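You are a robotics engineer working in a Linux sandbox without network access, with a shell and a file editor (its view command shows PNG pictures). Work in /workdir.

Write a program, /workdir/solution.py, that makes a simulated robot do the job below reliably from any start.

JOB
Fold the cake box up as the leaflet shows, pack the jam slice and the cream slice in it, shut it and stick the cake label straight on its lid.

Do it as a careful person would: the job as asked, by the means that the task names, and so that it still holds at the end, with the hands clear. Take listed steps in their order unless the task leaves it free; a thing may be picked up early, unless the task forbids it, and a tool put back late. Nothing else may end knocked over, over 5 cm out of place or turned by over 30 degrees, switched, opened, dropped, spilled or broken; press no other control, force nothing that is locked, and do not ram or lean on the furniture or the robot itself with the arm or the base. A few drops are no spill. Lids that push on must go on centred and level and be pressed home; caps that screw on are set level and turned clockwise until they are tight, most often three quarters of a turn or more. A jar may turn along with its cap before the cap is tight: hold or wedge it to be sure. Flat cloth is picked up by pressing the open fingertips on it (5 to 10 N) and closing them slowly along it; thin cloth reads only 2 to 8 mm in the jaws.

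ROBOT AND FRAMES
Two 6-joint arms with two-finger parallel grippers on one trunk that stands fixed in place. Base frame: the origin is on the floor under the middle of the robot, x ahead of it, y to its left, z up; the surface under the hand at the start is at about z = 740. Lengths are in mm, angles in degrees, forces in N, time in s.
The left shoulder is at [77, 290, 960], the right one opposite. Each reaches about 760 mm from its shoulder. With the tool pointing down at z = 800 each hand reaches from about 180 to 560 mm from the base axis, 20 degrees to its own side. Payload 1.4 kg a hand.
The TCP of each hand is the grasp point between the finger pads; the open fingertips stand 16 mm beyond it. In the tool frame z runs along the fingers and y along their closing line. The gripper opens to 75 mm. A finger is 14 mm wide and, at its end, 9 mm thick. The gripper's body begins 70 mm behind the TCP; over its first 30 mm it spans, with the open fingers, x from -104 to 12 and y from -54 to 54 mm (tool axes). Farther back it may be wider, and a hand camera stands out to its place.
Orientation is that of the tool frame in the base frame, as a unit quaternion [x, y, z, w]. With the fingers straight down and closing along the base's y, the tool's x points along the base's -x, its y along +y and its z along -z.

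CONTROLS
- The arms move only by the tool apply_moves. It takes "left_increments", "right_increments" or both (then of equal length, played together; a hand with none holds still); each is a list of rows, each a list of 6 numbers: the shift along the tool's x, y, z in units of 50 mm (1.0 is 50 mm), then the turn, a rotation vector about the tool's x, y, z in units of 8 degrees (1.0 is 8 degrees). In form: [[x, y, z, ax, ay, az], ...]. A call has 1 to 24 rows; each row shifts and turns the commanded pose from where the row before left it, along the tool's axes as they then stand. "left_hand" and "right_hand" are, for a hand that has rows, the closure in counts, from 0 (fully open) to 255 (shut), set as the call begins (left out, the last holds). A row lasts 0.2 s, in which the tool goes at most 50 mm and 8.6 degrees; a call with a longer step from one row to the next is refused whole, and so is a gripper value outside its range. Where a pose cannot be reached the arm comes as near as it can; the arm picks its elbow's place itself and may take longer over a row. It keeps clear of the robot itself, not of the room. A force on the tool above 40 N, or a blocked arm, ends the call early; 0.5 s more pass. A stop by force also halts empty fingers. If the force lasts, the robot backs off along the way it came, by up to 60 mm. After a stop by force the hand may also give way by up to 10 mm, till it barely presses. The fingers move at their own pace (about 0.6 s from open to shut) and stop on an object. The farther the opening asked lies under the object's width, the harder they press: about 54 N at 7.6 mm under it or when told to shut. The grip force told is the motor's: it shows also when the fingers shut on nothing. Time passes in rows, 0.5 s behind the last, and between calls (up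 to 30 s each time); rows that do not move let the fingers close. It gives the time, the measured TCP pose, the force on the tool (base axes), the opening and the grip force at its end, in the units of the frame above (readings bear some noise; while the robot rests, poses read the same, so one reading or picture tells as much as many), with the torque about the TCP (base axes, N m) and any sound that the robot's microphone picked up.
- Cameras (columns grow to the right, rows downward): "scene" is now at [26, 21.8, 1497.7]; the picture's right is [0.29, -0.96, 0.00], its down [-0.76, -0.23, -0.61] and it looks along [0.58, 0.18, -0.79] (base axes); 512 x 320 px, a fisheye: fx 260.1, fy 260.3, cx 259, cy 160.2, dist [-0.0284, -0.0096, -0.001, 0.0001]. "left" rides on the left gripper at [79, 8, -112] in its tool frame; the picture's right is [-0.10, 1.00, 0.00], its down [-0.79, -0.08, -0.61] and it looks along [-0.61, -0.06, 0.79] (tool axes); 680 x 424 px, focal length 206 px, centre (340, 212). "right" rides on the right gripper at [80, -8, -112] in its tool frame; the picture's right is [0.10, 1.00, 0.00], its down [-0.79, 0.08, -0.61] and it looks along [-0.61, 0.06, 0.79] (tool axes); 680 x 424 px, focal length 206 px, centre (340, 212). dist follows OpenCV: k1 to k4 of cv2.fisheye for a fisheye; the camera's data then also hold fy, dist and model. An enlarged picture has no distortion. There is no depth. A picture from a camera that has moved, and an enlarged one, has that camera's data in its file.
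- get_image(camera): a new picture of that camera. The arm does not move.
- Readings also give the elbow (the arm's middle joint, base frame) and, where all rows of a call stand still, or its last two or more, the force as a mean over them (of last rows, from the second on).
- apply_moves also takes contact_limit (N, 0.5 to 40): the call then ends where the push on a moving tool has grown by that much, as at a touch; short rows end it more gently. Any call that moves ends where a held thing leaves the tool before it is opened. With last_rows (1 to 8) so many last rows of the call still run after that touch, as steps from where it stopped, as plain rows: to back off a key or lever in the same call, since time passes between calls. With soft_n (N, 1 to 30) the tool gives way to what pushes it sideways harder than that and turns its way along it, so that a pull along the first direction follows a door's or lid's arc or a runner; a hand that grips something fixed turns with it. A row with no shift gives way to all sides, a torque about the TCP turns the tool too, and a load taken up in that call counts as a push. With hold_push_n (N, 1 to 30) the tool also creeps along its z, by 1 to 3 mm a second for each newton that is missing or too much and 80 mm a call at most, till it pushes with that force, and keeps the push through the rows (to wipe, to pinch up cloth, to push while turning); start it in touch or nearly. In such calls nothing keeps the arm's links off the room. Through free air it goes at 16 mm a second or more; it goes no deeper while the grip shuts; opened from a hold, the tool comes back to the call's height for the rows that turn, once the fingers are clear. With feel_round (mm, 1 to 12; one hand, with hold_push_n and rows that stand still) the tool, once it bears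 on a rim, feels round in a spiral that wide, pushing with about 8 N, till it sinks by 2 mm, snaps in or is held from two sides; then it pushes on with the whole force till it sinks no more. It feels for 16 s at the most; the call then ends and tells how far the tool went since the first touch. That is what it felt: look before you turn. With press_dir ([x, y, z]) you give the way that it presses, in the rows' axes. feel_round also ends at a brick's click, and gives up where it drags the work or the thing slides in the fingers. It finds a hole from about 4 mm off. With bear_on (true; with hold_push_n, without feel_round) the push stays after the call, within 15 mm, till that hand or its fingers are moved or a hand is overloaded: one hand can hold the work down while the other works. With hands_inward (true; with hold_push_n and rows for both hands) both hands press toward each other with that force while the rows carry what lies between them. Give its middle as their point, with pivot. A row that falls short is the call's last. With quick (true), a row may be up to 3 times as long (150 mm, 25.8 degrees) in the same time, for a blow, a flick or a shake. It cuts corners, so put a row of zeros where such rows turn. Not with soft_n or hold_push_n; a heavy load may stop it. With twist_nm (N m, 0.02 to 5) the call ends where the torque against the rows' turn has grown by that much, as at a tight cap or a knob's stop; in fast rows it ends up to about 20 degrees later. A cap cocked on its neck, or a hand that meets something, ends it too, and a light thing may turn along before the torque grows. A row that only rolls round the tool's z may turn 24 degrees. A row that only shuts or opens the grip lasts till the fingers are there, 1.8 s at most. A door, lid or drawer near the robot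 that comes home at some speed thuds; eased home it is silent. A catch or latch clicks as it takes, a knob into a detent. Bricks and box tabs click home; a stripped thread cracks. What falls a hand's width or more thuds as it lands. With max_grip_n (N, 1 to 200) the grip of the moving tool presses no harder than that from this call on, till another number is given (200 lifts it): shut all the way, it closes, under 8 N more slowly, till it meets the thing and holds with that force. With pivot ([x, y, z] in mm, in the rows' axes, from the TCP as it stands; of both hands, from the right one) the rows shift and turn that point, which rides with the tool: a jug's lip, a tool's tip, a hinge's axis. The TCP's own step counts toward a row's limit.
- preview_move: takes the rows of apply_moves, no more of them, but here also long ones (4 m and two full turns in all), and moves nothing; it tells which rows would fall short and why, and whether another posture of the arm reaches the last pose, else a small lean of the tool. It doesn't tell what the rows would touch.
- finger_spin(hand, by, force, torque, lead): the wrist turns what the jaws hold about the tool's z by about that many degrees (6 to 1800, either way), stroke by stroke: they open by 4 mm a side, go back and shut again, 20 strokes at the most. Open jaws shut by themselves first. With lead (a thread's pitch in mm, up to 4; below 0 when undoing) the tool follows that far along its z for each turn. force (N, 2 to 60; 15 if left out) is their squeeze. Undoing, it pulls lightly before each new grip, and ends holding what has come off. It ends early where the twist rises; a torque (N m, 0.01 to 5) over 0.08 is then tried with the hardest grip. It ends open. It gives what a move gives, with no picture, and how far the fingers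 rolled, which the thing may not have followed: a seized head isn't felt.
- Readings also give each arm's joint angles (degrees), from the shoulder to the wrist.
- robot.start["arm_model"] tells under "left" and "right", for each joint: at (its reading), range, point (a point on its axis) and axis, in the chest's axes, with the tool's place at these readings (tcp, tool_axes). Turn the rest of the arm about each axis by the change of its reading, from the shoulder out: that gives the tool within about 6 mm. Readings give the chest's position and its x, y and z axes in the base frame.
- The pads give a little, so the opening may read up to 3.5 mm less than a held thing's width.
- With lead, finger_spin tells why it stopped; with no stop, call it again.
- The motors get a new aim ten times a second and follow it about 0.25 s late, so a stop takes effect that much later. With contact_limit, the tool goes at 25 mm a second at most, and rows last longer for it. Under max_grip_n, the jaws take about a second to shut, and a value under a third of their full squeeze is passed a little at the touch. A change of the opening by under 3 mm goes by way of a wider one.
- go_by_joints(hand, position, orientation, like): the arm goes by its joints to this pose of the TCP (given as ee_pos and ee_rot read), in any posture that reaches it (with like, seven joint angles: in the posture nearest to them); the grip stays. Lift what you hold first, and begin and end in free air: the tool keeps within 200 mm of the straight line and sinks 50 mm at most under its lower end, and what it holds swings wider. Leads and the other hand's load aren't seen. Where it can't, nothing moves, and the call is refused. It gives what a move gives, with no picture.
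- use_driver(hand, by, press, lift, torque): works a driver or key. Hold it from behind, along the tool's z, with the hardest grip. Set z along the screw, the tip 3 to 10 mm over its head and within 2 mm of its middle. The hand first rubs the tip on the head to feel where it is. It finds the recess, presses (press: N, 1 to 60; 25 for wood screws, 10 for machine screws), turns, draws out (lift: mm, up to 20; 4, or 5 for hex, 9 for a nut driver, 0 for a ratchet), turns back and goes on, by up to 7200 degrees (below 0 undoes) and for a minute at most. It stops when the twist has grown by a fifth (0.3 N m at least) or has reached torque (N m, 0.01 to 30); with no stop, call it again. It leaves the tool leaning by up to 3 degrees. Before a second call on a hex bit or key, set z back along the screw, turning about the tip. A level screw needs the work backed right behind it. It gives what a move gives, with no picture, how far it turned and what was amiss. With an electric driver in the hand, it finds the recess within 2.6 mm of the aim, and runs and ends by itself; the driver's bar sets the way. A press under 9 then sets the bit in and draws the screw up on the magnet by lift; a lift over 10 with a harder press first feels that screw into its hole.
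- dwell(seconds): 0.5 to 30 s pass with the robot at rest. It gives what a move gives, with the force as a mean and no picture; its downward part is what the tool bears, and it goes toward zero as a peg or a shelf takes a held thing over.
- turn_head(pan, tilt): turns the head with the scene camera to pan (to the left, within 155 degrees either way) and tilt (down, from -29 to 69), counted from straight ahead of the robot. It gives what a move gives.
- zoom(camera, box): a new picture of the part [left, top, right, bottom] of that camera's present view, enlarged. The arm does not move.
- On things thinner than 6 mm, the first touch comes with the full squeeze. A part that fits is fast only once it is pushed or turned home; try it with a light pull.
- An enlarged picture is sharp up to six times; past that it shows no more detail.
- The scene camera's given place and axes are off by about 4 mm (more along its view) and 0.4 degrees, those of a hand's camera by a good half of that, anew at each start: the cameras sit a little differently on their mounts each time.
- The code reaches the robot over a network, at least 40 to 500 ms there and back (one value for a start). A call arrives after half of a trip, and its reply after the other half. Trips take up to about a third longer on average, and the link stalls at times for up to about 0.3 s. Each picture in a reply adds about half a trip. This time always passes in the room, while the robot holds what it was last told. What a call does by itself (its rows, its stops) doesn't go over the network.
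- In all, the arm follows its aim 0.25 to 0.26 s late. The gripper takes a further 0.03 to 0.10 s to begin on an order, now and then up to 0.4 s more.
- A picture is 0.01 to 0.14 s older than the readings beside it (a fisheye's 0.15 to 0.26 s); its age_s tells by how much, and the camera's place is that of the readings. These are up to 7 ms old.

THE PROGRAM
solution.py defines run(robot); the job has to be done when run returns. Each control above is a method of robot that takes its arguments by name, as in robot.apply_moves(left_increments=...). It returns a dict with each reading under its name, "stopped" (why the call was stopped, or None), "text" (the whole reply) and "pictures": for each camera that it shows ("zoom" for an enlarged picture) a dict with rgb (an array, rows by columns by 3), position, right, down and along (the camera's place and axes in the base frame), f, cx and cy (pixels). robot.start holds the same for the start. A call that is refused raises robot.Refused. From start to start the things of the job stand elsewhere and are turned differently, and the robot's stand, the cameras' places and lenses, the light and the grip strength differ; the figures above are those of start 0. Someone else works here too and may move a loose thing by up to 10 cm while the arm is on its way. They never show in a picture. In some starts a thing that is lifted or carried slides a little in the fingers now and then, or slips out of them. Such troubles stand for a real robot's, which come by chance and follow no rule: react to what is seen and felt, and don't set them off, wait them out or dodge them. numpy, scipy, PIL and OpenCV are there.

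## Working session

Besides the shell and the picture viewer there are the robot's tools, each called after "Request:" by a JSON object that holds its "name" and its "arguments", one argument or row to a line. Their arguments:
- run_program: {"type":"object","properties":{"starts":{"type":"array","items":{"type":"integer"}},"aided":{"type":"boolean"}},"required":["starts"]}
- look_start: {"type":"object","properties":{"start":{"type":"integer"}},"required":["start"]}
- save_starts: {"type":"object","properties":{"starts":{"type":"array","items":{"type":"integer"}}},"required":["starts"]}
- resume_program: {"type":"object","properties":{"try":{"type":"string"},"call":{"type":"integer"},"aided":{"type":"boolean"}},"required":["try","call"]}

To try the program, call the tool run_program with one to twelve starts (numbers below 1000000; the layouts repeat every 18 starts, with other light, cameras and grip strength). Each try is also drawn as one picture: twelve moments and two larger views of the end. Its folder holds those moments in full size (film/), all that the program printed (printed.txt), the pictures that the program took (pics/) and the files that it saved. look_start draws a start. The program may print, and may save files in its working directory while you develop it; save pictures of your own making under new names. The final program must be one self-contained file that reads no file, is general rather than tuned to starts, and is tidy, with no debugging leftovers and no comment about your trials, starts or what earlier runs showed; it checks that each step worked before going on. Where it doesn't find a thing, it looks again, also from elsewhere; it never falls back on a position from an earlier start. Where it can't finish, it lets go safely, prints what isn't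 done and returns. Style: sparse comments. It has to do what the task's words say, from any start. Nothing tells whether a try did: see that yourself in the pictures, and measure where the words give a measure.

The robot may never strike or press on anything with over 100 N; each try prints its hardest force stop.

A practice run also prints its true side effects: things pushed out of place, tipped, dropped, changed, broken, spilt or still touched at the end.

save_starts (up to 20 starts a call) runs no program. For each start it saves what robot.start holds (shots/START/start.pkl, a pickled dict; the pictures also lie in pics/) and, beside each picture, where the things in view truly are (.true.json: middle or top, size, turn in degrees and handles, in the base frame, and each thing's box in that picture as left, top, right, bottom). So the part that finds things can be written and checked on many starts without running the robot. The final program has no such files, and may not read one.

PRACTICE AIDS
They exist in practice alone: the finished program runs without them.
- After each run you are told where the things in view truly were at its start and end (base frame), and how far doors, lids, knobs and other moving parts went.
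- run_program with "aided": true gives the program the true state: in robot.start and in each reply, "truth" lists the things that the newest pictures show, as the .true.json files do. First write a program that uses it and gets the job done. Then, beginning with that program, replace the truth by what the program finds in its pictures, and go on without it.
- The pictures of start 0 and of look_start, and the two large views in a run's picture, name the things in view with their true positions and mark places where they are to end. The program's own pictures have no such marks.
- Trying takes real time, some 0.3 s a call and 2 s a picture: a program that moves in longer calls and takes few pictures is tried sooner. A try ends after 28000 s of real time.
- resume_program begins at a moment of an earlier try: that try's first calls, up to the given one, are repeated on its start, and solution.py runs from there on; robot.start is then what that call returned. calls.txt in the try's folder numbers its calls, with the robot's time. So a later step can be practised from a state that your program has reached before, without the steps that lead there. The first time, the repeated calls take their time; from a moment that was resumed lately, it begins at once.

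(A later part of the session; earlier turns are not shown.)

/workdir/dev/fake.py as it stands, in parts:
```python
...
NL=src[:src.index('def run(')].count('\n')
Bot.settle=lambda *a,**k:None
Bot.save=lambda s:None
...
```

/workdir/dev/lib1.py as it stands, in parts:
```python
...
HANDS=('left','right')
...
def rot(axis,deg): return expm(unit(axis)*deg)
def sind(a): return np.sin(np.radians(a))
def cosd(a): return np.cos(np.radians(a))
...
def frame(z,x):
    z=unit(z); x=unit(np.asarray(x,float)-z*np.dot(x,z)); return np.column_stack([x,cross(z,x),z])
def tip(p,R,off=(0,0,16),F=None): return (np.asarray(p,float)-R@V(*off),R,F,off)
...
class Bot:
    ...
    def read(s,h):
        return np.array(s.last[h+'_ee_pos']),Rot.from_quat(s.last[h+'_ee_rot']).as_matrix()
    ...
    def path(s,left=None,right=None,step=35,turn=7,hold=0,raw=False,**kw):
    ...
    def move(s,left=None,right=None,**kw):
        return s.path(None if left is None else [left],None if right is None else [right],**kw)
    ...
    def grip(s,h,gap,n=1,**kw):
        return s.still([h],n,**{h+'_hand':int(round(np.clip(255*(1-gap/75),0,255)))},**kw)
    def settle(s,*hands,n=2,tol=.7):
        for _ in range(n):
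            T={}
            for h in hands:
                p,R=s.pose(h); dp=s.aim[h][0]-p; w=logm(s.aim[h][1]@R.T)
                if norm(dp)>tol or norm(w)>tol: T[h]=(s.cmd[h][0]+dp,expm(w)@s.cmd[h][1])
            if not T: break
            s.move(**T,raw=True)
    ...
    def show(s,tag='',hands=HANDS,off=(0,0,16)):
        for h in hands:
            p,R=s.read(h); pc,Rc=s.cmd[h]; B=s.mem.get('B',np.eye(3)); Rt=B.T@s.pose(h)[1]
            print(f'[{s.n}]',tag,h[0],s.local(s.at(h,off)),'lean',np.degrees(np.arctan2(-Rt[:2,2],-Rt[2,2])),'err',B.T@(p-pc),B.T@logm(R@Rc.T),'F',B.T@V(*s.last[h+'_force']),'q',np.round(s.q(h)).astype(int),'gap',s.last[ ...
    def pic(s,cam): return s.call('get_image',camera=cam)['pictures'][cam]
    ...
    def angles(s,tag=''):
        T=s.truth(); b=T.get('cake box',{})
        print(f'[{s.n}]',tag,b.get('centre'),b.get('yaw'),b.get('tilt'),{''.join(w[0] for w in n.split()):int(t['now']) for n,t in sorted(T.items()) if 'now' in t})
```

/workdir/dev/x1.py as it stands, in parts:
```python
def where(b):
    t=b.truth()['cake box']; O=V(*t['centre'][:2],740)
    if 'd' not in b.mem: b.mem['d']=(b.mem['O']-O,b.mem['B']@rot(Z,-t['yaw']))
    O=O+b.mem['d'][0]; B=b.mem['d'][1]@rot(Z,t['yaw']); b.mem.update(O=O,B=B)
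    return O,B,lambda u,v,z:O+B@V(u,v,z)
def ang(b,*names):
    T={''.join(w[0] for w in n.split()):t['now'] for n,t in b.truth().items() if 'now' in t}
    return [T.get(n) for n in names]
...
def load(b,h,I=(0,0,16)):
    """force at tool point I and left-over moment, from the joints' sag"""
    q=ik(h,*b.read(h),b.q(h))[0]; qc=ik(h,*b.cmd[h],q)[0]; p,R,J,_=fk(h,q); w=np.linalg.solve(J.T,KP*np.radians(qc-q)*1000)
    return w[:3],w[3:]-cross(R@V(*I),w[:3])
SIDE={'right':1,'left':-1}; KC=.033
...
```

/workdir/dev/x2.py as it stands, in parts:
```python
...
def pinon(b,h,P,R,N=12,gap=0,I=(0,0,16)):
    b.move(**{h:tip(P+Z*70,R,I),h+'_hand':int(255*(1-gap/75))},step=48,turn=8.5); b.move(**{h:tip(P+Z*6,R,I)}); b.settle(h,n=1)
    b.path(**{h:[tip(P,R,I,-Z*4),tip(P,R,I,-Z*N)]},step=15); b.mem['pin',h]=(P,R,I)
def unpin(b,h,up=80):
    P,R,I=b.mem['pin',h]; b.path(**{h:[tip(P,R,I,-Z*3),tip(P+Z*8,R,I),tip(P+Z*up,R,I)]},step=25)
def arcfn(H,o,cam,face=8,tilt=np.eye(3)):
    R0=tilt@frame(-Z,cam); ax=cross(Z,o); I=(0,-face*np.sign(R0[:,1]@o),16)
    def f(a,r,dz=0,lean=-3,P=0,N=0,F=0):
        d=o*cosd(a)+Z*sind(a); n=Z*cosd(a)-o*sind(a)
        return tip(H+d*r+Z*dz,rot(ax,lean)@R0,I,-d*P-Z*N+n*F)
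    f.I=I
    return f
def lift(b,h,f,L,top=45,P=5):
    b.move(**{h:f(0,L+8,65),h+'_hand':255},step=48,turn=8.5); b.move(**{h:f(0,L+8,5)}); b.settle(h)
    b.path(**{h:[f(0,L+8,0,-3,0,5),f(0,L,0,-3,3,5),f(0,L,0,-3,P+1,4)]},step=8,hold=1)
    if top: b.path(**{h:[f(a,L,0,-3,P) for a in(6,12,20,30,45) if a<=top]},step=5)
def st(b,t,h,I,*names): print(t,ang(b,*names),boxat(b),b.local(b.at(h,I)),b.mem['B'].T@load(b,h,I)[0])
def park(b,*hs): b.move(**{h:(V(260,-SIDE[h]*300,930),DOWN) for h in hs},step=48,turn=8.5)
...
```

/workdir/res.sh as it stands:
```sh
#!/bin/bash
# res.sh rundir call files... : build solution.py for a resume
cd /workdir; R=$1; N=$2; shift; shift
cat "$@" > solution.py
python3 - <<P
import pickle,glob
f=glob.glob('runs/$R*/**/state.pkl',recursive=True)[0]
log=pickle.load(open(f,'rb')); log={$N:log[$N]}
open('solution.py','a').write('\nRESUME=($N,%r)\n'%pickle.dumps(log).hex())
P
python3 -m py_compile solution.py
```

Request:
{"name": "resume_program", "arguments": {
  "try": "039_start3",
  "call": 81,
  "aided": true
}}

```text
start 3: the program ran to its end; ended at 180 s after 42 calls; force stops 0; side effects: none; picture: runs/040_start3/film.png
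truly, at the start (base frame, mm): cake box middle [407.0, -41.0, 741.0], turned -89.0 degrees; jam slice middle [354.0, 199.0, 753.0], turned -63.0 degrees; cake box inside top [411.0, -41.0, 742.0], turned -89.0 degrees; cream slice middle [621.0, 228.0, 753.0], turned -139.0 degrees; cake label middle [468.0, -371.0, 815.0], turned -108.0 degrees; cake box right front ear middle [339.0, -145.0, 741.0], turned to -0.0 degrees (shut 90.0, open 0.0); cake box left front ear middle [335.0, 61.0, 741.0], turned to -0.0 degrees (shut 90.0, open 0.0); cake box right outer wall middle [409.0, -153.0, 741.0], turned to -0.0 degrees (shut 90.0, open 0.0); cake box right wall top middle [409.0, -181.0, 741.0], turned to -0.0 degrees (shut 90.0, open 0.0); cake box front wall middle [335.0, -42.0, 741.0], turned to 0.0 degrees (shut 90.0, open 0.0); cake box right inner wall middle [410.0, -209.0, 741.0], turned to -0.0 degrees (shut 90.0, open 0.0); cake box left outer wall middle [405.0, 71.0, 741.0], turned to -0.0 degrees (shut 90.0, open 0.0); cake box left wall top middle [405.0, 99.0, 741.0], turned to -0.0 degrees (shut 90.0, open 0.0); cake box left inner wall middle [404.0, 127.0, 741.0], turned to -0.0 degrees (shut 90.0, open 0.0); cake box right back ear middle [479.0, -143.0, 741.0], turned to 0.0 degrees (shut 90.0, open 0.0); cake box left back ear middle [475.0, 63.0, 741.0], turned to 0.0 degrees (shut 90.0, open 0.0)
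truly, at the end (base frame, mm): cake box middle [352.0, -64.0, 741.0], turned -4.0 degrees; jam slice middle [336.0, 356.0, 753.0], turned -1.0 degrees; cake box inside top [352.0, -60.0, 742.0], turned -4.0 degrees; cream slice middle [621.0, 228.0, 753.0], turned -139.0 degrees; cake label middle [468.0, -371.0, 815.0], turned -108.0 degrees; cake box left front ear middle [245.0, -127.0, 741.0], turned to 0.4 degrees (shut 90.0, open 0.0); cake box front wall middle [347.0, -135.0, 741.0], turned to 0.3 degrees (shut 90.0, open 0.0); cake box left inner wall middle [211.0, -55.0, 767.0], turned to 83.9 degrees (shut 90.0, open 0.0); cake box left lid wing middle [260.0, 16.0, 805.0], turned to -3.0 degrees (shut 90.0, open 0.0); cake box left outer wall middle [240.0, -57.0, 741.0], turned to -0.0 degrees (shut 90.0, open 0.0); cake box tuck flap middle [355.0, -12.0, 866.0], turned to -21.6 degrees (shut 90.0, open 0.0); cake box left wall top middle [212.0, -55.0, 741.0], turned to 9.1 degrees (shut 90.0, open 0.0); cake box right front ear middle [450.0, -140.0, 741.0], turned to 0.0 degrees (shut 90.0, open 0.0); label feeder middle [513.0, -386.0, 777.0], turned -108.0 degrees; cake box lid middle [356.0, 9.0, 803.0], turned to 91.0 degrees (shut 90.0, open 0.0); cake box left back ear middle [253.0, 10.0, 752.0], turned to 0.6 degrees (shut 90.0, open 0.0)
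truly, parts that move: cake box right front ear turns from 90 (shut) to 0 (open) degrees: -0 at the start, -0 to -0 on the way, 0 at the end; cake box left front ear turns from 90 (shut) to 0 (open) degrees: -0 at the start, -0 to 0.4 on the way, 0.4 at the end; cake box right outer wall turns from 90 (shut) to 0 (open) degrees: -0 at the start, -0.2 to 1.5 on the way, 0.4 at the end; cake box right wall top turns from 90 (shut) to 0 (open) degrees: -0 at the start, -0 to 24.2 on the way, 5.9 at the end; cake box front wall turns from 90 (shut) to 0 (open) degrees: 0 at the start, -0.1 to 7 on the way, 0.3 at the end; cake box right inner wall turns from 90 (shut) to 0 (open) degrees: -0 at the start, -0 to 155.8 on the way, 82.5 at the end; cake box left outer wall turns from 90 (shut) to 0 (open) degrees: -0 at the start, -0.2 to 1 on the way, -0 at the end; cake box left wall top turns from 90 (shut) to 0 (open) degrees: -0 at the start, -0 to 24.2 on the way, 9.1 at the end
 9.4, 0.1, -0.0] ([353.0, -72.0, 749.0], -2.0, 9) [-20.9 -90.5  26.5] [1.6 8.  1.5]
60 [4.8, 11.7, 0.1, -0.0] ([353.0, -72.0, 750.0], -2.0, 12) [-21.1 -90.2  33.3] [0.9 5.  1.1]
75 [6.9, 12.1, 0.1, -0.0] ([353.0, -72.0, 751.0], -2.0, 12) [-21.5 -88.2  35.4] [-4.   4.9 -0.1]
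95 [7.0, 8.4, 0.1, -0.0] ([352.0, -71.0, 748.0], -2.0, 8) [-24.1 -86.1  26.7] [-1.6  8.9  0. ]
120 [-0.1, 0.0, 0.1, -0.0] ([351.0, -71.0, 741.0], -3.0, 0) [-18.  -24.8  34.4] [ 0.4  0.6 -1.8]
145 [-0.1, 0.0, 0.1, -0.0] ([351.0, -71.0, 741.0], -3.0, 0) [-21.  -13.6  20.5] [-0.9 -1.6 -2.4]
168 [0.1, -0.1, 0.1, -0.0] ([351.0, -71.0, 741.0], -3.0, 0) [-26.2 -22.8   4.7] [ -1.1   0.6 -13.6]
held [0.1, -0.1, 0.1, None] ([351.0, -70.0, 741.0], -3.0, 0) [-24.2 -26.8   8. ] [  0.7   4.2 -16.6]
2 [0.1, 0.2, 0.4, -0.0] ([351.0, -70.0, 741.0], -3.0, 0) [-24.  232.6   2.3] [-0.2 -6.   2.8]
5 [0.1, 1.7, 2.1, 0.0] ([351.0, -70.0, 741.0], -3.0, 0) [-24.2 232.4  11.1] [-0.7 -6.1  3.2]
10 [0.1, 4.1, 5.5, 1.3] ([351.0, -70.0, 741.0], -3.0, 0) [-24.2 229.9  28.2] [-2.1 -4.7  2.1]
20 [0.1, 8.0, 12.6, 5.7] ([351.0, -70.0, 741.0], -3.0, 0) [-24.3 221.1  59.9] [ 0.9 -5.6  1.1]
30 [0.1, 9.8, 23.8, 6.9] ([351.0, -70.0, 741.0], -3.0, 0) [-23.6 206.2  88.8] [-1.7 -2.9  0.2]
42 [0.1, 10.2, 39.8, 6.9] ([351.0, -70.0, 741.0], -3.0, 0) [-23.9 180.  117.5] [ 5.1 -5.2  2.3]
(160, 122) [0.1, 3.1, 53.1, 6.6] ([351.0, -70.0, 741.0], -3.0, 0) [-23.3 167.7 120.9] [-0.4 -1.9 -0.6]
(130, 120) [0.1, -0.1, 74.0, 7.9] ([351.0, -70.0, 741.0], -3.0, 0) [-23.  128.9 133. ] [ 2.5 -2.9 -6.1]
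(95, 98) [0.1, 3.6, 88.1, 2.3] ([351.0, -70.0, 741.0], -3.0, 0) [-24.4  94.6 104.1] [ 1.7 -2.6 -1.9]
(70, 65) [0.1, 1.0, 110.6, 1.3] ([352.0, -70.0, 741.0], -3.0, 0) [-22.9  70.6  70. ] [ 5.9 -3.4 -2.5]
(50, 38) [0.1, 0.6, 138.7, 1.3] ([352.0, -70.0, 741.0], -3.0, 0) [-23.   43.3  49.6] [ 5.2 -3.9 -3.2]
(28, 32) [0.1, 15.4, 147.9, 1.3] ([352.0, -70.0, 741.0], -3.0, 0) [-22.6  28.1  41.6] [ 4.1 -6.8 -4.6]
(15, 20) [0.1, 30.3, 150.4, -5.7] ([352.0, -70.0, 741.0], -3.0, 0) [-23.   20.2  34.8] [  6.5 -10.  -12.1]
(12, 6) [0.1, 53.6, 152.9, -59.0] ([352.0, -70.0, 741.0], -3.0, 0) [-23.6  12.9  22.8] [  3.6  -6.1 -20.7]
rest [0.1, 32.9, 149.7, -11.6] ([352.0, -70.0, 741.0], -3.0, 0) [-22.8 150.4 117.4] [-0.6 -0.5  1.7]
rest [0.3, 25.2, 91.0, -21.6] ([352.0, -64.0, 741.0], -4.0, 0) [-22.7 150.2 117.7] [-0.7 -0.6  1.6]
[123]  [352.0, -64.0, 741.0] -4.0 0 {'fw': 0, 'lbe': 0, 'lfe': 0, 'liw': 83, 'llw': -3, 'low': 0, 'lwt': 9, 'l': 91, 'rfe': 0, 'tf': -21}
```

```bash
cd /workdir
cat > dev/e28.py <<'E'
def sidepose(b,h,u):
    O,B,W=where(b); U,Vv=B[:,0],B[:,1]; s=SIDE[h]
    def f(v,z,lean,Fv=0,N=0,edge=1):
        return tip(W(u,v,z),rot(U,s*lean)@frame(-Z,-U),(0,8*s*edge,16),Vv*Fv-Z*N)
    return f
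def front(b):
    O,B,W=where(b); U,Vv=B[:,0],B[:,1]; h='right'; nm=('fw','bw')
    pinon(b,'left',W(-22,22,1.5),rot(U,-35)@frame(-Z,-U),16,I=(0,8,16)); st(b,'pin','left',(0,8,16))
    f=arcfn(W(-22,-46,0),-Vv,-U); lift(b,h,f,52,P=7); st(b,45,h,f.I,*nm)
    for p in((60,52,-3,0,4,0,1),(75,52,-8,8,2,0,3),(95,40,0,20,1,0,5),(120,38,0,30,0,0,6),(145,36,0,33,0,0,7),(168,36,2,33,0,16)):
        b.move(**{h:f(*p)},step=8); st(b,p[0],h,f.I,*nm)
    b.path(right=[f(160,36,2,33,0,5),f(130,38,0,30),f(85,42,0,20),f(75,80,0,10)],step=15); unpin(b,'left'); st(b,'rest',h,f.I,*nm)
def back(b):
    O,B,W=where(b); U,Vv=B[:,0],B[:,1]; nm=('fw','bw','l','tf')
    h='left'; g=arcfn(W(-22,46,0),Vv,-U); l=sidepose(b,'left',-22); r=sidepose(b,'right',-22)
    b.move(left=g(0,196,65),right=r(-10,85,20),step=48,turn=8.5)
    pinon(b,'right',W(-22,-2,1.5),rot(U,30)@frame(-Z,-U),14,I=(0,-8,16)); st(b,'pin','right',(0,-8,16),*nm)
    lift(b,h,g,188,top=0); b.path(left=[g(a,188,0,-3,5) for a in(2,5,10,20,30,38)],step=8); st(b,'edge',h,g.I,*nm)
    b.path(left=[l(225,95,0),l(255,60,25),l(240,20,55)],step=25); st(b,'off',h,g.I,*nm)
    for p in((172,17,55),(165,45,55),(145,78,55),(112,105,50),(80,112,45),(72,70,42,-1),(58,38,40,-4),(40,37,38,-6,1),(20,27,38,-5,6)):
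        b.move(left=l(*p),step=15); st(b,p[:2],h,g.I,*nm)
    b.move(left=l(19,22,38,-3,9),step=10); st(b,'pre',h,g.I,*nm)
    b.path(right=[r(-2,1.5,30,0,3,-1),r(-8,14,30,0,0,-1),r(-32,62,30,0,0,-1),r(-80,80,40,0,0,-1),r(-130,90,40)],step=15); st(b,'free',h,g.I,*nm)
    b.move(left=l(10,8,33,0,16),step=10); st(b,'flat',h,g.I,*nm)
    b.path(left=[l(12,10,33,0,5),l(24,30,35),l(55,42,40),l(110,50,40),l(150,120,20)],step=15); st(b,'rest',h,g.I,*nm)
def run(robot):
    b=Bot(robot); front(b); back(b); park(b,*HANDS); b.pic('scene'); b.angles()
E
./res.sh 039 81 dev/lib1.py dev/x1.py dev/x2.py dev/e28.py; python3 dev/fake.py 039 81
```

```text
dry run done
```

Request:
{"name": "resume_program", "arguments": {
  "try": "039_start3",
  "call": 81,
  "aided": true
}}

```text
start 3: the program ran to its end; ended at 190 s after 45 calls; force stops 0; side effects: none; picture: runs/041_start3/film.png
truly, at the start (base frame, mm): cake box middle [407.0, -41.0, 741.0], turned -89.0 degrees; jam slice middle [354.0, 199.0, 753.0], turned -63.0 degrees; cake box inside top [411.0, -41.0, 742.0], turned -89.0 degrees; cream slice middle [621.0, 228.0, 753.0], turned -139.0 degrees; cake label middle [468.0, -371.0, 815.0], turned -108.0 degrees; cake box right front ear middle [339.0, -145.0, 741.0], turned to -0.0 degrees (shut 90.0, open 0.0); cake box left front ear middle [335.0, 61.0, 741.0], turned to -0.0 degrees (shut 90.0, open 0.0); cake box right outer wall middle [409.0, -153.0, 741.0], turned to -0.0 degrees (shut 90.0, open 0.0); cake box right wall top middle [409.0, -181.0, 741.0], turned to -0.0 degrees (shut 90.0, open 0.0); cake box front wall middle [335.0, -42.0, 741.0], turned to 0.0 degrees (shut 90.0, open 0.0); cake box right inner wall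 middle [410.0, -209.0, 741.0], turned to -0.0 degrees (shut 90.0, open 0.0); cake box left outer wall middle [405.0, 71.0, 741.0], turned to -0.0 degrees (shut 90.0, open 0.0); cake box left wall top middle [405.0, 99.0, 741.0], turned to -0.0 degrees (shut 90.0, open 0.0); cake box left inner wall middle [404.0, 127.0, 741.0], turned to -0.0 degrees (shut 90.0, open 0.0); cake box right back ear middle [479.0, -143.0, 741.0], turned to 0.0 degrees (shut 90.0, open 0.0); cake box left back ear middle [475.0, 63.0, 741.0], turned to 0.0 degrees (shut 90.0, open 0.0)
truly, at the end (base frame, mm): cake box middle [353.0, -98.0, 741.0], turned -4.0 degrees; jam slice middle [336.0, 356.0, 753.0], turned -1.0 degrees; cake box inside top [353.0, -94.0, 742.0], turned -4.0 degrees; cream slice middle [621.0, 228.0, 753.0], turned -139.0 degrees; cake label middle [468.0, -371.0, 815.0], turned -108.0 degrees; cake box left front ear middle [249.0, -152.0, 763.0], turned to -31.7 degrees (shut 90.0, open 0.0); cake box front wall middle [350.0, -148.0, 766.0], turned to 78.4 degrees (shut 90.0, open 0.0); cake box left inner wall middle [212.0, -88.0, 767.0], turned to 83.8 degrees (shut 90.0, open 0.0); cake box left outer wall middle [241.0, -90.0, 741.0], turned to 0.1 degrees (shut 90.0, open 0.0); cake box left wall top middle [213.0, -88.0, 742.0], turned to 9.1 degrees (shut 90.0, open 0.0); cake box right front ear middle [450.0, -164.0, 763.0], turned to -28.3 degrees (shut 90.0, open 0.0); cake box tuck flap middle [358.0, -26.0, 858.0], turned to -14.8 degrees (shut 90.0, open 0.0); label feeder middle [513.0, -386.0, 777.0], turned -108.0 degrees; cake box left lid wing middle [267.0, 4.0, 796.0], turned to -36.2 degrees (shut 90.0, open 0.0); cake box lid middle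 [359.0, -13.0, 792.0], turned to 97.7 degrees (shut 90.0, open 0.0); cake box left back ear middle [255.0, -21.0, 745.0], turned to 1.4 degrees (shut 90.0, open 0.0)
truly, parts that move: cake box right front ear turns from 90 (shut) to 0 (open) degrees: -0 at the start, -42.7 to -0 on the way, -28.3 at the end; cake box left front ear turns from 90 (shut) to 0 (open) degrees: -0 at the start, -42.7 to 0.4 on the way, -31.7 at the end; cake box right outer wall turns from 90 (shut) to 0 (open) degrees: -0 at the start, -0 to 0.5 on the way, 0.2 at the end; cake box right wall top turns from 90 (shut) to 0 (open) degrees: -0 at the start, -0 to -0 on the way, -0 at the end; cake box front wall turns from 90 (shut) to 0 (open) degrees: 0 at the start, 0 to 155.5 on the way, 78.4 at the end; cake box right inner wall turns from 90 (shut) to 0 (open) degrees: -0 at the start, -0 to 82.5 on the way, 82.5 at the end; cake box left outer wall turns from 90 (shut) to 0 (open) degrees: -0 at the start, -0.1 to 0.3 on the way, 0.1 at the end; cake box left wall top turns from 90 (shut) to 0 (open) degrees: -0 at the start, -0 to 9.1 on the way, 9.1 at the end
-0.4 -16.6]
45 [30.3, 0.0] ([353.0, -73.0, 741.0], -2.0, 0) [-22.4 -87.2  26.1] [3.3 7.  1.8]
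60 [41.0, 0.0] ([353.0, -73.0, 741.0], -2.0, 0) [-22.3 -82.5  34.2] [3.  5.9 1.4]
75 [57.2, 0.0] ([353.0, -73.0, 741.0], -2.0, 0) [-22.2 -70.6  43.7] [-4.6  3.9 -3.9]
95 [107.8, 0.0] ([353.0, -73.0, 741.0], -2.0, 0) [-21.  -31.1  45.1] [-0.3  0.2 -2.7]
120 [129.7, 0.0] ([353.0, -73.0, 741.0], -2.0, 0) [-21.2 -15.7  37. ] [ 0.6 -0.  -2.5]
145 [142.3, 0.0] ([353.0, -73.0, 741.0], -2.0, 0) [-21.   -9.6  27.7] [-1.   1.8 -8.7]
168 [155.5, 0.0] ([353.0, -73.0, 741.0], -2.0, 0) [-20.6  -7.6  17.7] [  0.6   0.9 -20.9]
rest [84.3, 0.0] ([353.0, -74.0, 741.0], -1.0, 0) [-21.6 -66.2  74. ] [-2.  -0.8  2.2]
pin [80.0, -0.0, 0.0, -0.0] ([353.0, -74.0, 741.0], -1.0, 0) [-24.   -6.7  -2.3] [  0.3  -0.1 -13.3]
edge [80.0, 11.1, 32.6, 6.9] ([353.0, -74.0, 741.0], -1.0, 0) [-20.3 190.5 108.7] [-1.1 -2.1  0.6]
off [79.9, -0.0, 7.4, 0.3] ([353.0, -74.0, 741.0], -1.0, 0) [-23.2 238.2  19.2] [2.9 4.1 0.1]
(172, 17) [80.0, -0.0, 10.3, 9.1] ([354.0, -81.0, 741.0], -2.0, 0) [-17.5 198.8  12.7] [  1.5 -22.8  -4.9]
(165, 45) [80.0, -0.0, 7.1, 43.8] ([354.0, -81.0, 741.0], -2.0, 0) [-17.1 189.2  27.5] [ -0.6 -13.2  -0.3]
(145, 78) [80.0, 14.3, 26.2, 19.9] ([354.0, -81.0, 741.0], -3.0, 0) [-24.5 151.4  66.7] [-0.1 -1.2  2.2]
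(112, 105) [80.0, 30.7, 35.9, 19.9] ([354.0, -81.0, 741.0], -3.0, 0) [-24.4 115.7 101.4] [-2.6 -2.1  1.2]
(80, 112) [80.0, 34.2, 54.5, 19.8] ([354.0, -81.0, 741.0], -3.0, 0) [-25.   83.9 109.3] [ 7.3 -3.6  1.1]
(72, 70) [80.0, 15.6, 93.0, 19.8] ([354.0, -81.0, 741.0], -3.0, 0) [-22.1  68.6  76.2] [ 1.2 -1.8 -1.1]
(58, 38) [80.0, 10.0, 124.5, -2.2] ([354.0, -81.0, 741.0], -3.0, 0) [-22.7  46.1  55.6] [ 6.  -5.7 -3.6]
(40, 37) [80.0, 10.6, 135.2, -34.8] ([354.0, -81.0, 741.0], -3.0, 0) [-22.7  37.   48.8] [ 3.  -9.8 -5.3]
(20, 27) [80.0, 9.5, 150.3, -39.3] ([354.0, -81.0, 741.0], -3.0, 0) [-23.3  31.1  34.3] [  5.9 -15.1 -14.3]
pre [80.0, 6.8, 152.5, -39.1] ([354.0, -81.0, 741.0], -2.0, 0) [-23.2  32.5  31. ] [  2.8 -12.7 -19.5]
free [78.3, 7.1, 154.8, -14.9] ([354.0, -91.0, 747.0], -3.0, 7) [-22.7  25.   29.6] [  3.1  -9.4 -15.6]
flat [78.3, 7.7, 164.7, -14.9] ([353.0, -96.0, 747.0], -3.0, 8) [-24.3  17.4  18.2] [  1.8  -6.5 -23.8]
rest [78.4, 8.8, 97.7, -14.8] ([353.0, -98.0, 741.0], -4.0, 0) [-23.  150.6 118.2] [ 0.7 -0.7  1.3]
[126]  [353.0, -98.0, 741.0] -4.0 0 {'fw': 78, 'lbe': 1, 'lfe': -31, 'liw': 83, 'llw': -36, 'low': 0, 'l': 97, 'rfe': -28, 'row': 0, 'tf': -14}
```

```bash
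cd /workdir
sed -i "s/^def st(b,t,h,I,\*names): print(t,/def st(b,t,h,I,*names): print(b.n,t,/" dev/x2.py
python3 - <<'E'
import re
s=open('/workdir/dev/e28.py').read()
a=s.index("    b.path(left=[l(225,95,0)"); z=s.index("    b.move(left=l(19,22")
s=s[:a]+"""    for p in((180,98,15),(160,76,42),(138,58,55),(118,95,55),(92,122,55),(68,134,55),(100,62,55),(88,22,55),(72,30,52,-3,-2),(52,37,45,-5),(36,36,40,-6,1),(20,27,38,-5,6)):
        b.move(left=l(*p),step=15); st(b,p[:2],h,g.I,*nm)
"""+s[z:]
s=s.replace("nm=('fw','bw')","nm=('fw','lfe','rfe')").replace("nm=('fw','bw','l','tf')","nm=('fw','bw','l','tf','lbe')")
open('/workdir/dev/e28.py','w').write(s)
E
./res.sh 039 81 dev/lib1.py dev/x1.py dev/x2.py dev/e28.py; python3 dev/fake.py 039 81
```

```text
dry run done
```

Request:
{"name": "resume_program", "arguments": {
  "try": "039_start3",
  "call": 81,
  "aided": true
}}

```text
start 3: the program crashed; ended at 176 s after 40 calls; force stops 1, the hardest at 40 N; side effects: bx box is still touched; bx box lid is still touched; picture: runs/042_start3/film.png
truly, at the start (base frame, mm): cake box middle [407.0, -41.0, 741.0], turned -89.0 degrees; jam slice middle [354.0, 199.0, 753.0], turned -63.0 degrees; cake box inside top [411.0, -41.0, 742.0], turned -89.0 degrees; cream slice middle [621.0, 228.0, 753.0], turned -139.0 degrees; cake label middle [468.0, -371.0, 815.0], turned -108.0 degrees; cake box right front ear middle [339.0, -145.0, 741.0], turned to -0.0 degrees (shut 90.0, open 0.0); cake box left front ear middle [335.0, 61.0, 741.0], turned to -0.0 degrees (shut 90.0, open 0.0); cake box right outer wall middle [409.0, -153.0, 741.0], turned to -0.0 degrees (shut 90.0, open 0.0); cake box right wall top middle [409.0, -181.0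, 741.0], turned to -0.0 degrees (shut 90.0, open 0.0); cake box front wall middle [335.0, -42.0, 741.0], turned to 0.0 degrees (shut 90.0, open 0.0); cake box right inner wall middle [410.0, -209.0, 741.0], turned to -0.0 degrees (shut 90.0, open 0.0); cake box left outer wall middle [405.0, 71.0, 741.0], turned to -0.0 degrees (shut 90.0, open 0.0); cake box left wall top middle [405.0, 99.0, 741.0], turned to -0.0 degrees (shut 90.0, open 0.0); cake box left inner wall middle [404.0, 127.0, 741.0], turned to -0.0 degrees (shut 90.0, open 0.0); cake box right back ear middle [479.0, -143.0, 741.0], turned to 0.0 degrees (shut 90.0, open 0.0); cake box left back ear middle [475.0, 63.0, 741.0], turned to 0.0 degrees (shut 90.0, open 0.0)
truly, at the end (base frame, mm): cake box middle [356.0, -89.0, 743.0], turned -1.0 degrees; jam slice middle [336.0, 356.0, 753.0], turned -1.0 degrees; cake box inside top [356.0, -85.0, 744.0], turned -1.0 degrees; cream slice middle [621.0, 228.0, 753.0], turned -139.0 degrees; cake label middle [468.0, -371.0, 815.0], turned -108.0 degrees; cake box lid middle [357.0, -15.0, 779.0], turned to 122.9 degrees (shut 90.0, open 0.0); cake box back wall middle [357.0, -17.0, 741.0], turned to 2.6 degrees (shut 90.0, open 0.0); cake box front wall middle [355.0, -139.0, 770.0], turned to 78.3 degrees (shut 90.0, open 0.0); cake box tuck flap middle [356.0, -36.0, 839.0], turned to -40.3 degrees (shut 90.0, open 0.0); cake box left lid wing middle [260.0, -14.0, 780.0], turned to -0.5 degrees (shut 90.0, open 0.0); cake box left outer wall middle [244.0, -87.0, 743.0], turned to 0.2 degrees (shut 90.0, open 0.0); cake box left back ear middle [254.0, -17.0, 741.0], turned to 1.2 degrees (shut 90.0, open 0.0); cake box left front ear middle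 [254.0, -146.0, 768.0], turned to -27.0 degrees (shut 90.0, open 0.0); cake box left inner wall middle [215.0, -86.0, 769.0], turned to 83.9 degrees (shut 90.0, open 0.0); cake box right lid wing middle [453.0, -17.0, 780.0], turned to -0.6 degrees (shut 90.0, open 0.0); cake box right back ear middle [460.0, -20.0, 741.0], turned to 0.4 degrees (shut 90.0, open 0.0)
truly, parts that move: cake box right front ear turns from 90 (shut) to 0 (open) degrees: -0 at the start, -41.4 to -0 on the way, -27 at the end; cake box left front ear turns from 90 (shut) to 0 (open) degrees: -0 at the start, -41.4 to 0.4 on the way, -27 at the end; cake box right outer wall turns from 90 (shut) to 0 (open) degrees: -0 at the start, -0 to 0.5 on the way, 0.2 at the end; cake box right wall top turns from 90 (shut) to 0 (open) degrees: -0 at the start, -0 to -0 on the way, -0 at the end; cake box front wall turns from 90 (shut) to 0 (open) degrees: 0 at the start, 0 to 154.7 on the way, 78.3 at the end; cake box right inner wall turns from 90 (shut) to 0 (open) degrees: -0 at the start, -0 to 82.5 on the way, 82.5 at the end; cake box left outer wall turns from 90 (shut) to 0 (open) degrees: -0 at the start, -0.1 to 0.3 on the way, 0.2 at the end; cake box left wall top turns from 90 (shut) to 0 (open) degrees: -0 at the start, -0 to -0 on the way, -0 at the end
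.5] [-4.1 -1.  -2.4]
112 (160, 76) [79.9, -0.0, 44.0, 6.4, 1.4] ([354.0, -76.0, 741.0], -2.0, 0) [-20.2 171.7  76.7] [ 0.1 -7.7 -4.5]
113 (138, 58) [79.9, 0.0, 74.0, -80.4, 1.4] ([354.0, -77.0, 741.0], -2.0, 0) [-20.9 143.7  65. ] [ 2.4 -7.1 -3.6]
114 (118, 95) [79.9, 2.4, 84.5, -61.2, 1.4] ([354.0, -77.0, 741.0], -2.0, 0) [-20.6 119.9  96.1] [-1.5 -2.2 -0.1]
115 (92, 122) [79.9, 10.5, 84.1, -30.3, 1.4] ([354.0, -77.0, 741.0], -2.0, 0) [-21.   95.4 117.8] [-1.9 -1.7  1.4]
116 (68, 134) [79.9, 19.7, 84.8, -26.2, 1.4] ([354.0, -77.0, 741.0], -2.0, 0) [-21.9  73.1 126. ] [ 0.8 -1.8  2. ]
117 (100, 62) [79.9, 6.8, 79.5, -31.0, 1.4] ([354.0, -77.0, 741.0], -2.0, 0) [-19.7  99.5  63.2] [-5.8 -0.1  0.4]
118 (88, 22) [79.9, -0.0, 98.2, -31.2, 1.4] ([354.0, -77.0, 741.0], -2.0, 0) [-19.4  90.9  27.1] [-0.3 -4.2 -3.5]
119 (72, 30) [79.9, 11.4, 121.3, -31.2, 1.4] ([354.0, -77.0, 741.0], -2.0, 0) [-19.   75.3  33.5] [-3.6 -6.8  2.4]
120 (52, 37) [79.9, 9.5, 138.6, -41.2, 1.3] ([354.0, -79.0, 741.0], -2.0, 0) [-18.5  65.7  29.5] [ -3.5 -10.7   0.1]
  [121] ['stopped in row 2 (right hand): the force on the tool passed its limit at 40 N (the readings are from after the stop); the commanded pose is now the measured one']
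Traceback (most recent call last):
  File "solution.py", line 230, in run
    b=Bot(robot); front(b); back(b); park(b,*HANDS); b.pic('scene'); b.angles()
                            ~~~~^^^
  File "solution.py", line 224, in back
    b.move(left=l(*p),step=15); st(b,p[:2],h,g.I,*nm)
    ~~~~~~^^^^^^^^^^^^^^^^^^^^
  File "solution.py", line 110, in move
    return s.path(None if left is None else [left],None if right is None else [right],**kw)
           ~~~~~~^^^^^^^^^^^^^^^^^^^^^^^^^^^^^^^^^^^^^^^^^^^^^^^^^^^^^^^^^^^^^^^^^^^^^^^^^^
  File "solution.py", line 106, in path
    s.call('apply_moves',**{h+'_increments':r[i:i+24] for h,r in rows.items()},**kw)
    ~~~~~~^^^^^^^^^^^^^^^^^^^^^^^^^^^^^^^^^^^^^^^^^^^^^^^^^^^^^^^^^^^^^^^^^^^^^^^^^^
  File "solution.py", line 68, in call
    if s.strict and name=='apply_moves' and (r['stopped'] or 'out of reach' in r['text']): raise RuntimeError('cut short')
                                                                                           ^^^^^^^^^^^^^^^^^^^^^^^^^^^^^^^
RuntimeError: cut short
```

```bash
cd /workdir
python3 - <<'E'
s=open('/workdir/dev/e28.py').read()
a=s.index("def back(b)"); 
s=s[:a]+'''def back(b):
    O,B,W=where(b); U,Vv=B[:,0],B[:,1]; nm=('fw','bw','l','tf','lbe')
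    h='left'; g=arcfn(W(-22,187.6,0),Vv,-U); r=sidepose(b,'right',-22)
    b.move(left=g(0,55,65),right=r(-10,85,20),step=48,turn=8.5)
    pinon(b,'right',W(-22,-2,1.5),rot(U,25)@frame(-Z,-U),16,I=(0,-8,16)); st(b,'pin','right',(0,-8,16),*nm)
    lift(b,h,g,46.4,P=7); st(b,45,h,g.I,*nm)
    for p in((60,46,-2,0,5,0,1),(75,46,-4,8,4,0,2),(90,44,0,15,3,0,3)):
        b.move(left=g(*p),step=8); st(b,p[0],h,g.I,*nm)
    b.path(left=[g(70,46,0,10),g(40,50,0,10),g(30,70,5,25)],step=12); st(b,'off',h,g.I,*nm)
    def z(be,th,ps,P=0,Ft=0,d=22):
        e=lambda a:Vv*cosd(a)+Z*sind(a)
        return tip(W(-22,46,.7)+52*e(be)+89.6*e(th)+d*e(ps),rot(U,ps-90)@frame(-Z,-U),F=-P*e(th)+Ft*e(th+90))
    I=(0,0,16); ps=ang(b,'tf')[0]
    b.move(left=z(0,0,ps,d=62),left_hand=173); b.settle(h,n=1); b.move(left=z(0,0,ps),step=15); b.grip(h,0,1,max_grip_n=35); st(b,'grip',h,I,*nm); b.show('',[h])
    for p in((15,22,55,-2,1),(35,47,70,-2,1),(55,70,82,-2,1),(78,93,92,-2,2),(55,55,75,-1,0),(35,20,55,0,-1),(30,0,45,3,-1),(45,-5,45,6),(65,8,45,7),(90,30,55,8),(110,50,68,9),(130,70,82,10)):
        b.move(left=z(*p),step=18); st(b,p[:3],h,I,*nm)
    b.path(right=[r(-2,1.5,25,0,3,-1),r(-8,14,25,0,0,-1),r(-30,62,25,0,0,-1),r(-80,80,30,0,0,-1),r(-130,90,30)],step=15); st(b,'free',h,I,*nm)
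    for p in((145,78,88,14),(160,84,92,24),(140,80,88,6),(110,65,80,0),(88,52,75,0)):
        b.move(left=z(*p),step=15); st(b,p[:3],h,I,*nm)
    b.grip(h,30,1,max_grip_n=200); b.move(left=z(88,52,75,d=75)); st(b,'rest',h,I,*nm)
def run(robot):
    b=Bot(robot); front(b); back(b); park(b,*HANDS); b.pic('scene'); b.angles()
'''
open('/workdir/dev/e29.py','w').write(s)
E
./res.sh 039 81 dev/lib1.py dev/x1.py dev/x2.py dev/e29.py; sed -i 's/^Bot.settle=/if "ang" in globals(): _a=ang; ang=lambda b,*n:[45 if x=="tf" else y for x,y in zip(n,_a(b,*n))]\nBot.settle=/' dev/fake.py; python3 dev/fake.py 039 81; head -12 runs/042_start3/printed.txt | cut -c1-150
```

```text
dry run done
85 pin [] ([353.0, -73.0, 741.0], -2.0, 0) [-23.3  26.8  -2. ] [  3.8  -2.2 -16.8]
91 45 [31.0, 0.4, 0.0] ([353.0, -73.0, 741.0], -2.0, 0) [-20.8 -86.6  26.8] [3.7 7.5 1.4]
92 60 [41.7, 0.4, 0.0] ([353.0, -73.0, 741.0], -2.0, 0) [-21.2 -81.9  35. ] [1.7 5.4 1. ]
93 75 [58.2, 0.4, 0.0] ([353.0, -73.0, 741.0], -2.0, 0) [-21.3 -70.1  43.8] [-4.4  4.2 -3.9]
94 95 [106.3, 0.4, 0.0] ([353.0, -73.0, 741.0], -2.0, 0) [-20.7 -32.6  42.4] [ 0.2  0.9 -0.9]
95 120 [128.1, 0.4, 0.0] ([353.0, -73.0, 741.0], -2.0, 0) [-20.9 -17.9  35.6] [ 0.3  0.2 -2.6]
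96 145 [142.4, -7.2, -7.2] ([353.0, -73.0, 741.0], -2.0, 0) [-21.2 -10.3  26.7] [ 1.9  1.6 -9.1]
97 168 [154.7, -41.4, -41.4] ([353.0, -73.0, 741.0], -2.0, 0) [-21.   -8.8  17.5] [  0.7   0.6 -22. ]
99 rest [83.8, -27.0, -27.0] ([353.0, -74.0, 741.0], -2.0, 0) [-21.6 -66.5  73.8] [-0.8  0.4  2.6]
104 pin [79.9, -0.0, 0.1, -0.0, 0.3] ([353.0, -74.0, 741.0], -2.0, 0) [-25.5  -5.1  -2.1] [  1.3  -1.  -13.4]
110 edge [79.9, 11.0, 32.9, 6.6, 0.4] ([353.0, -74.0, 741.0], -2.0, 0) [-19.  189.4 108.5] [ 0.3 -2.7  1.1]
111 (180, 98) [79.9, 0.9, 42.5, 6.4, 0.4] ([353.0, -74.0, 741.0], -2.0, 0) [-19.9 191.4  97.5] [-4.1 -1.  -2.4]
```

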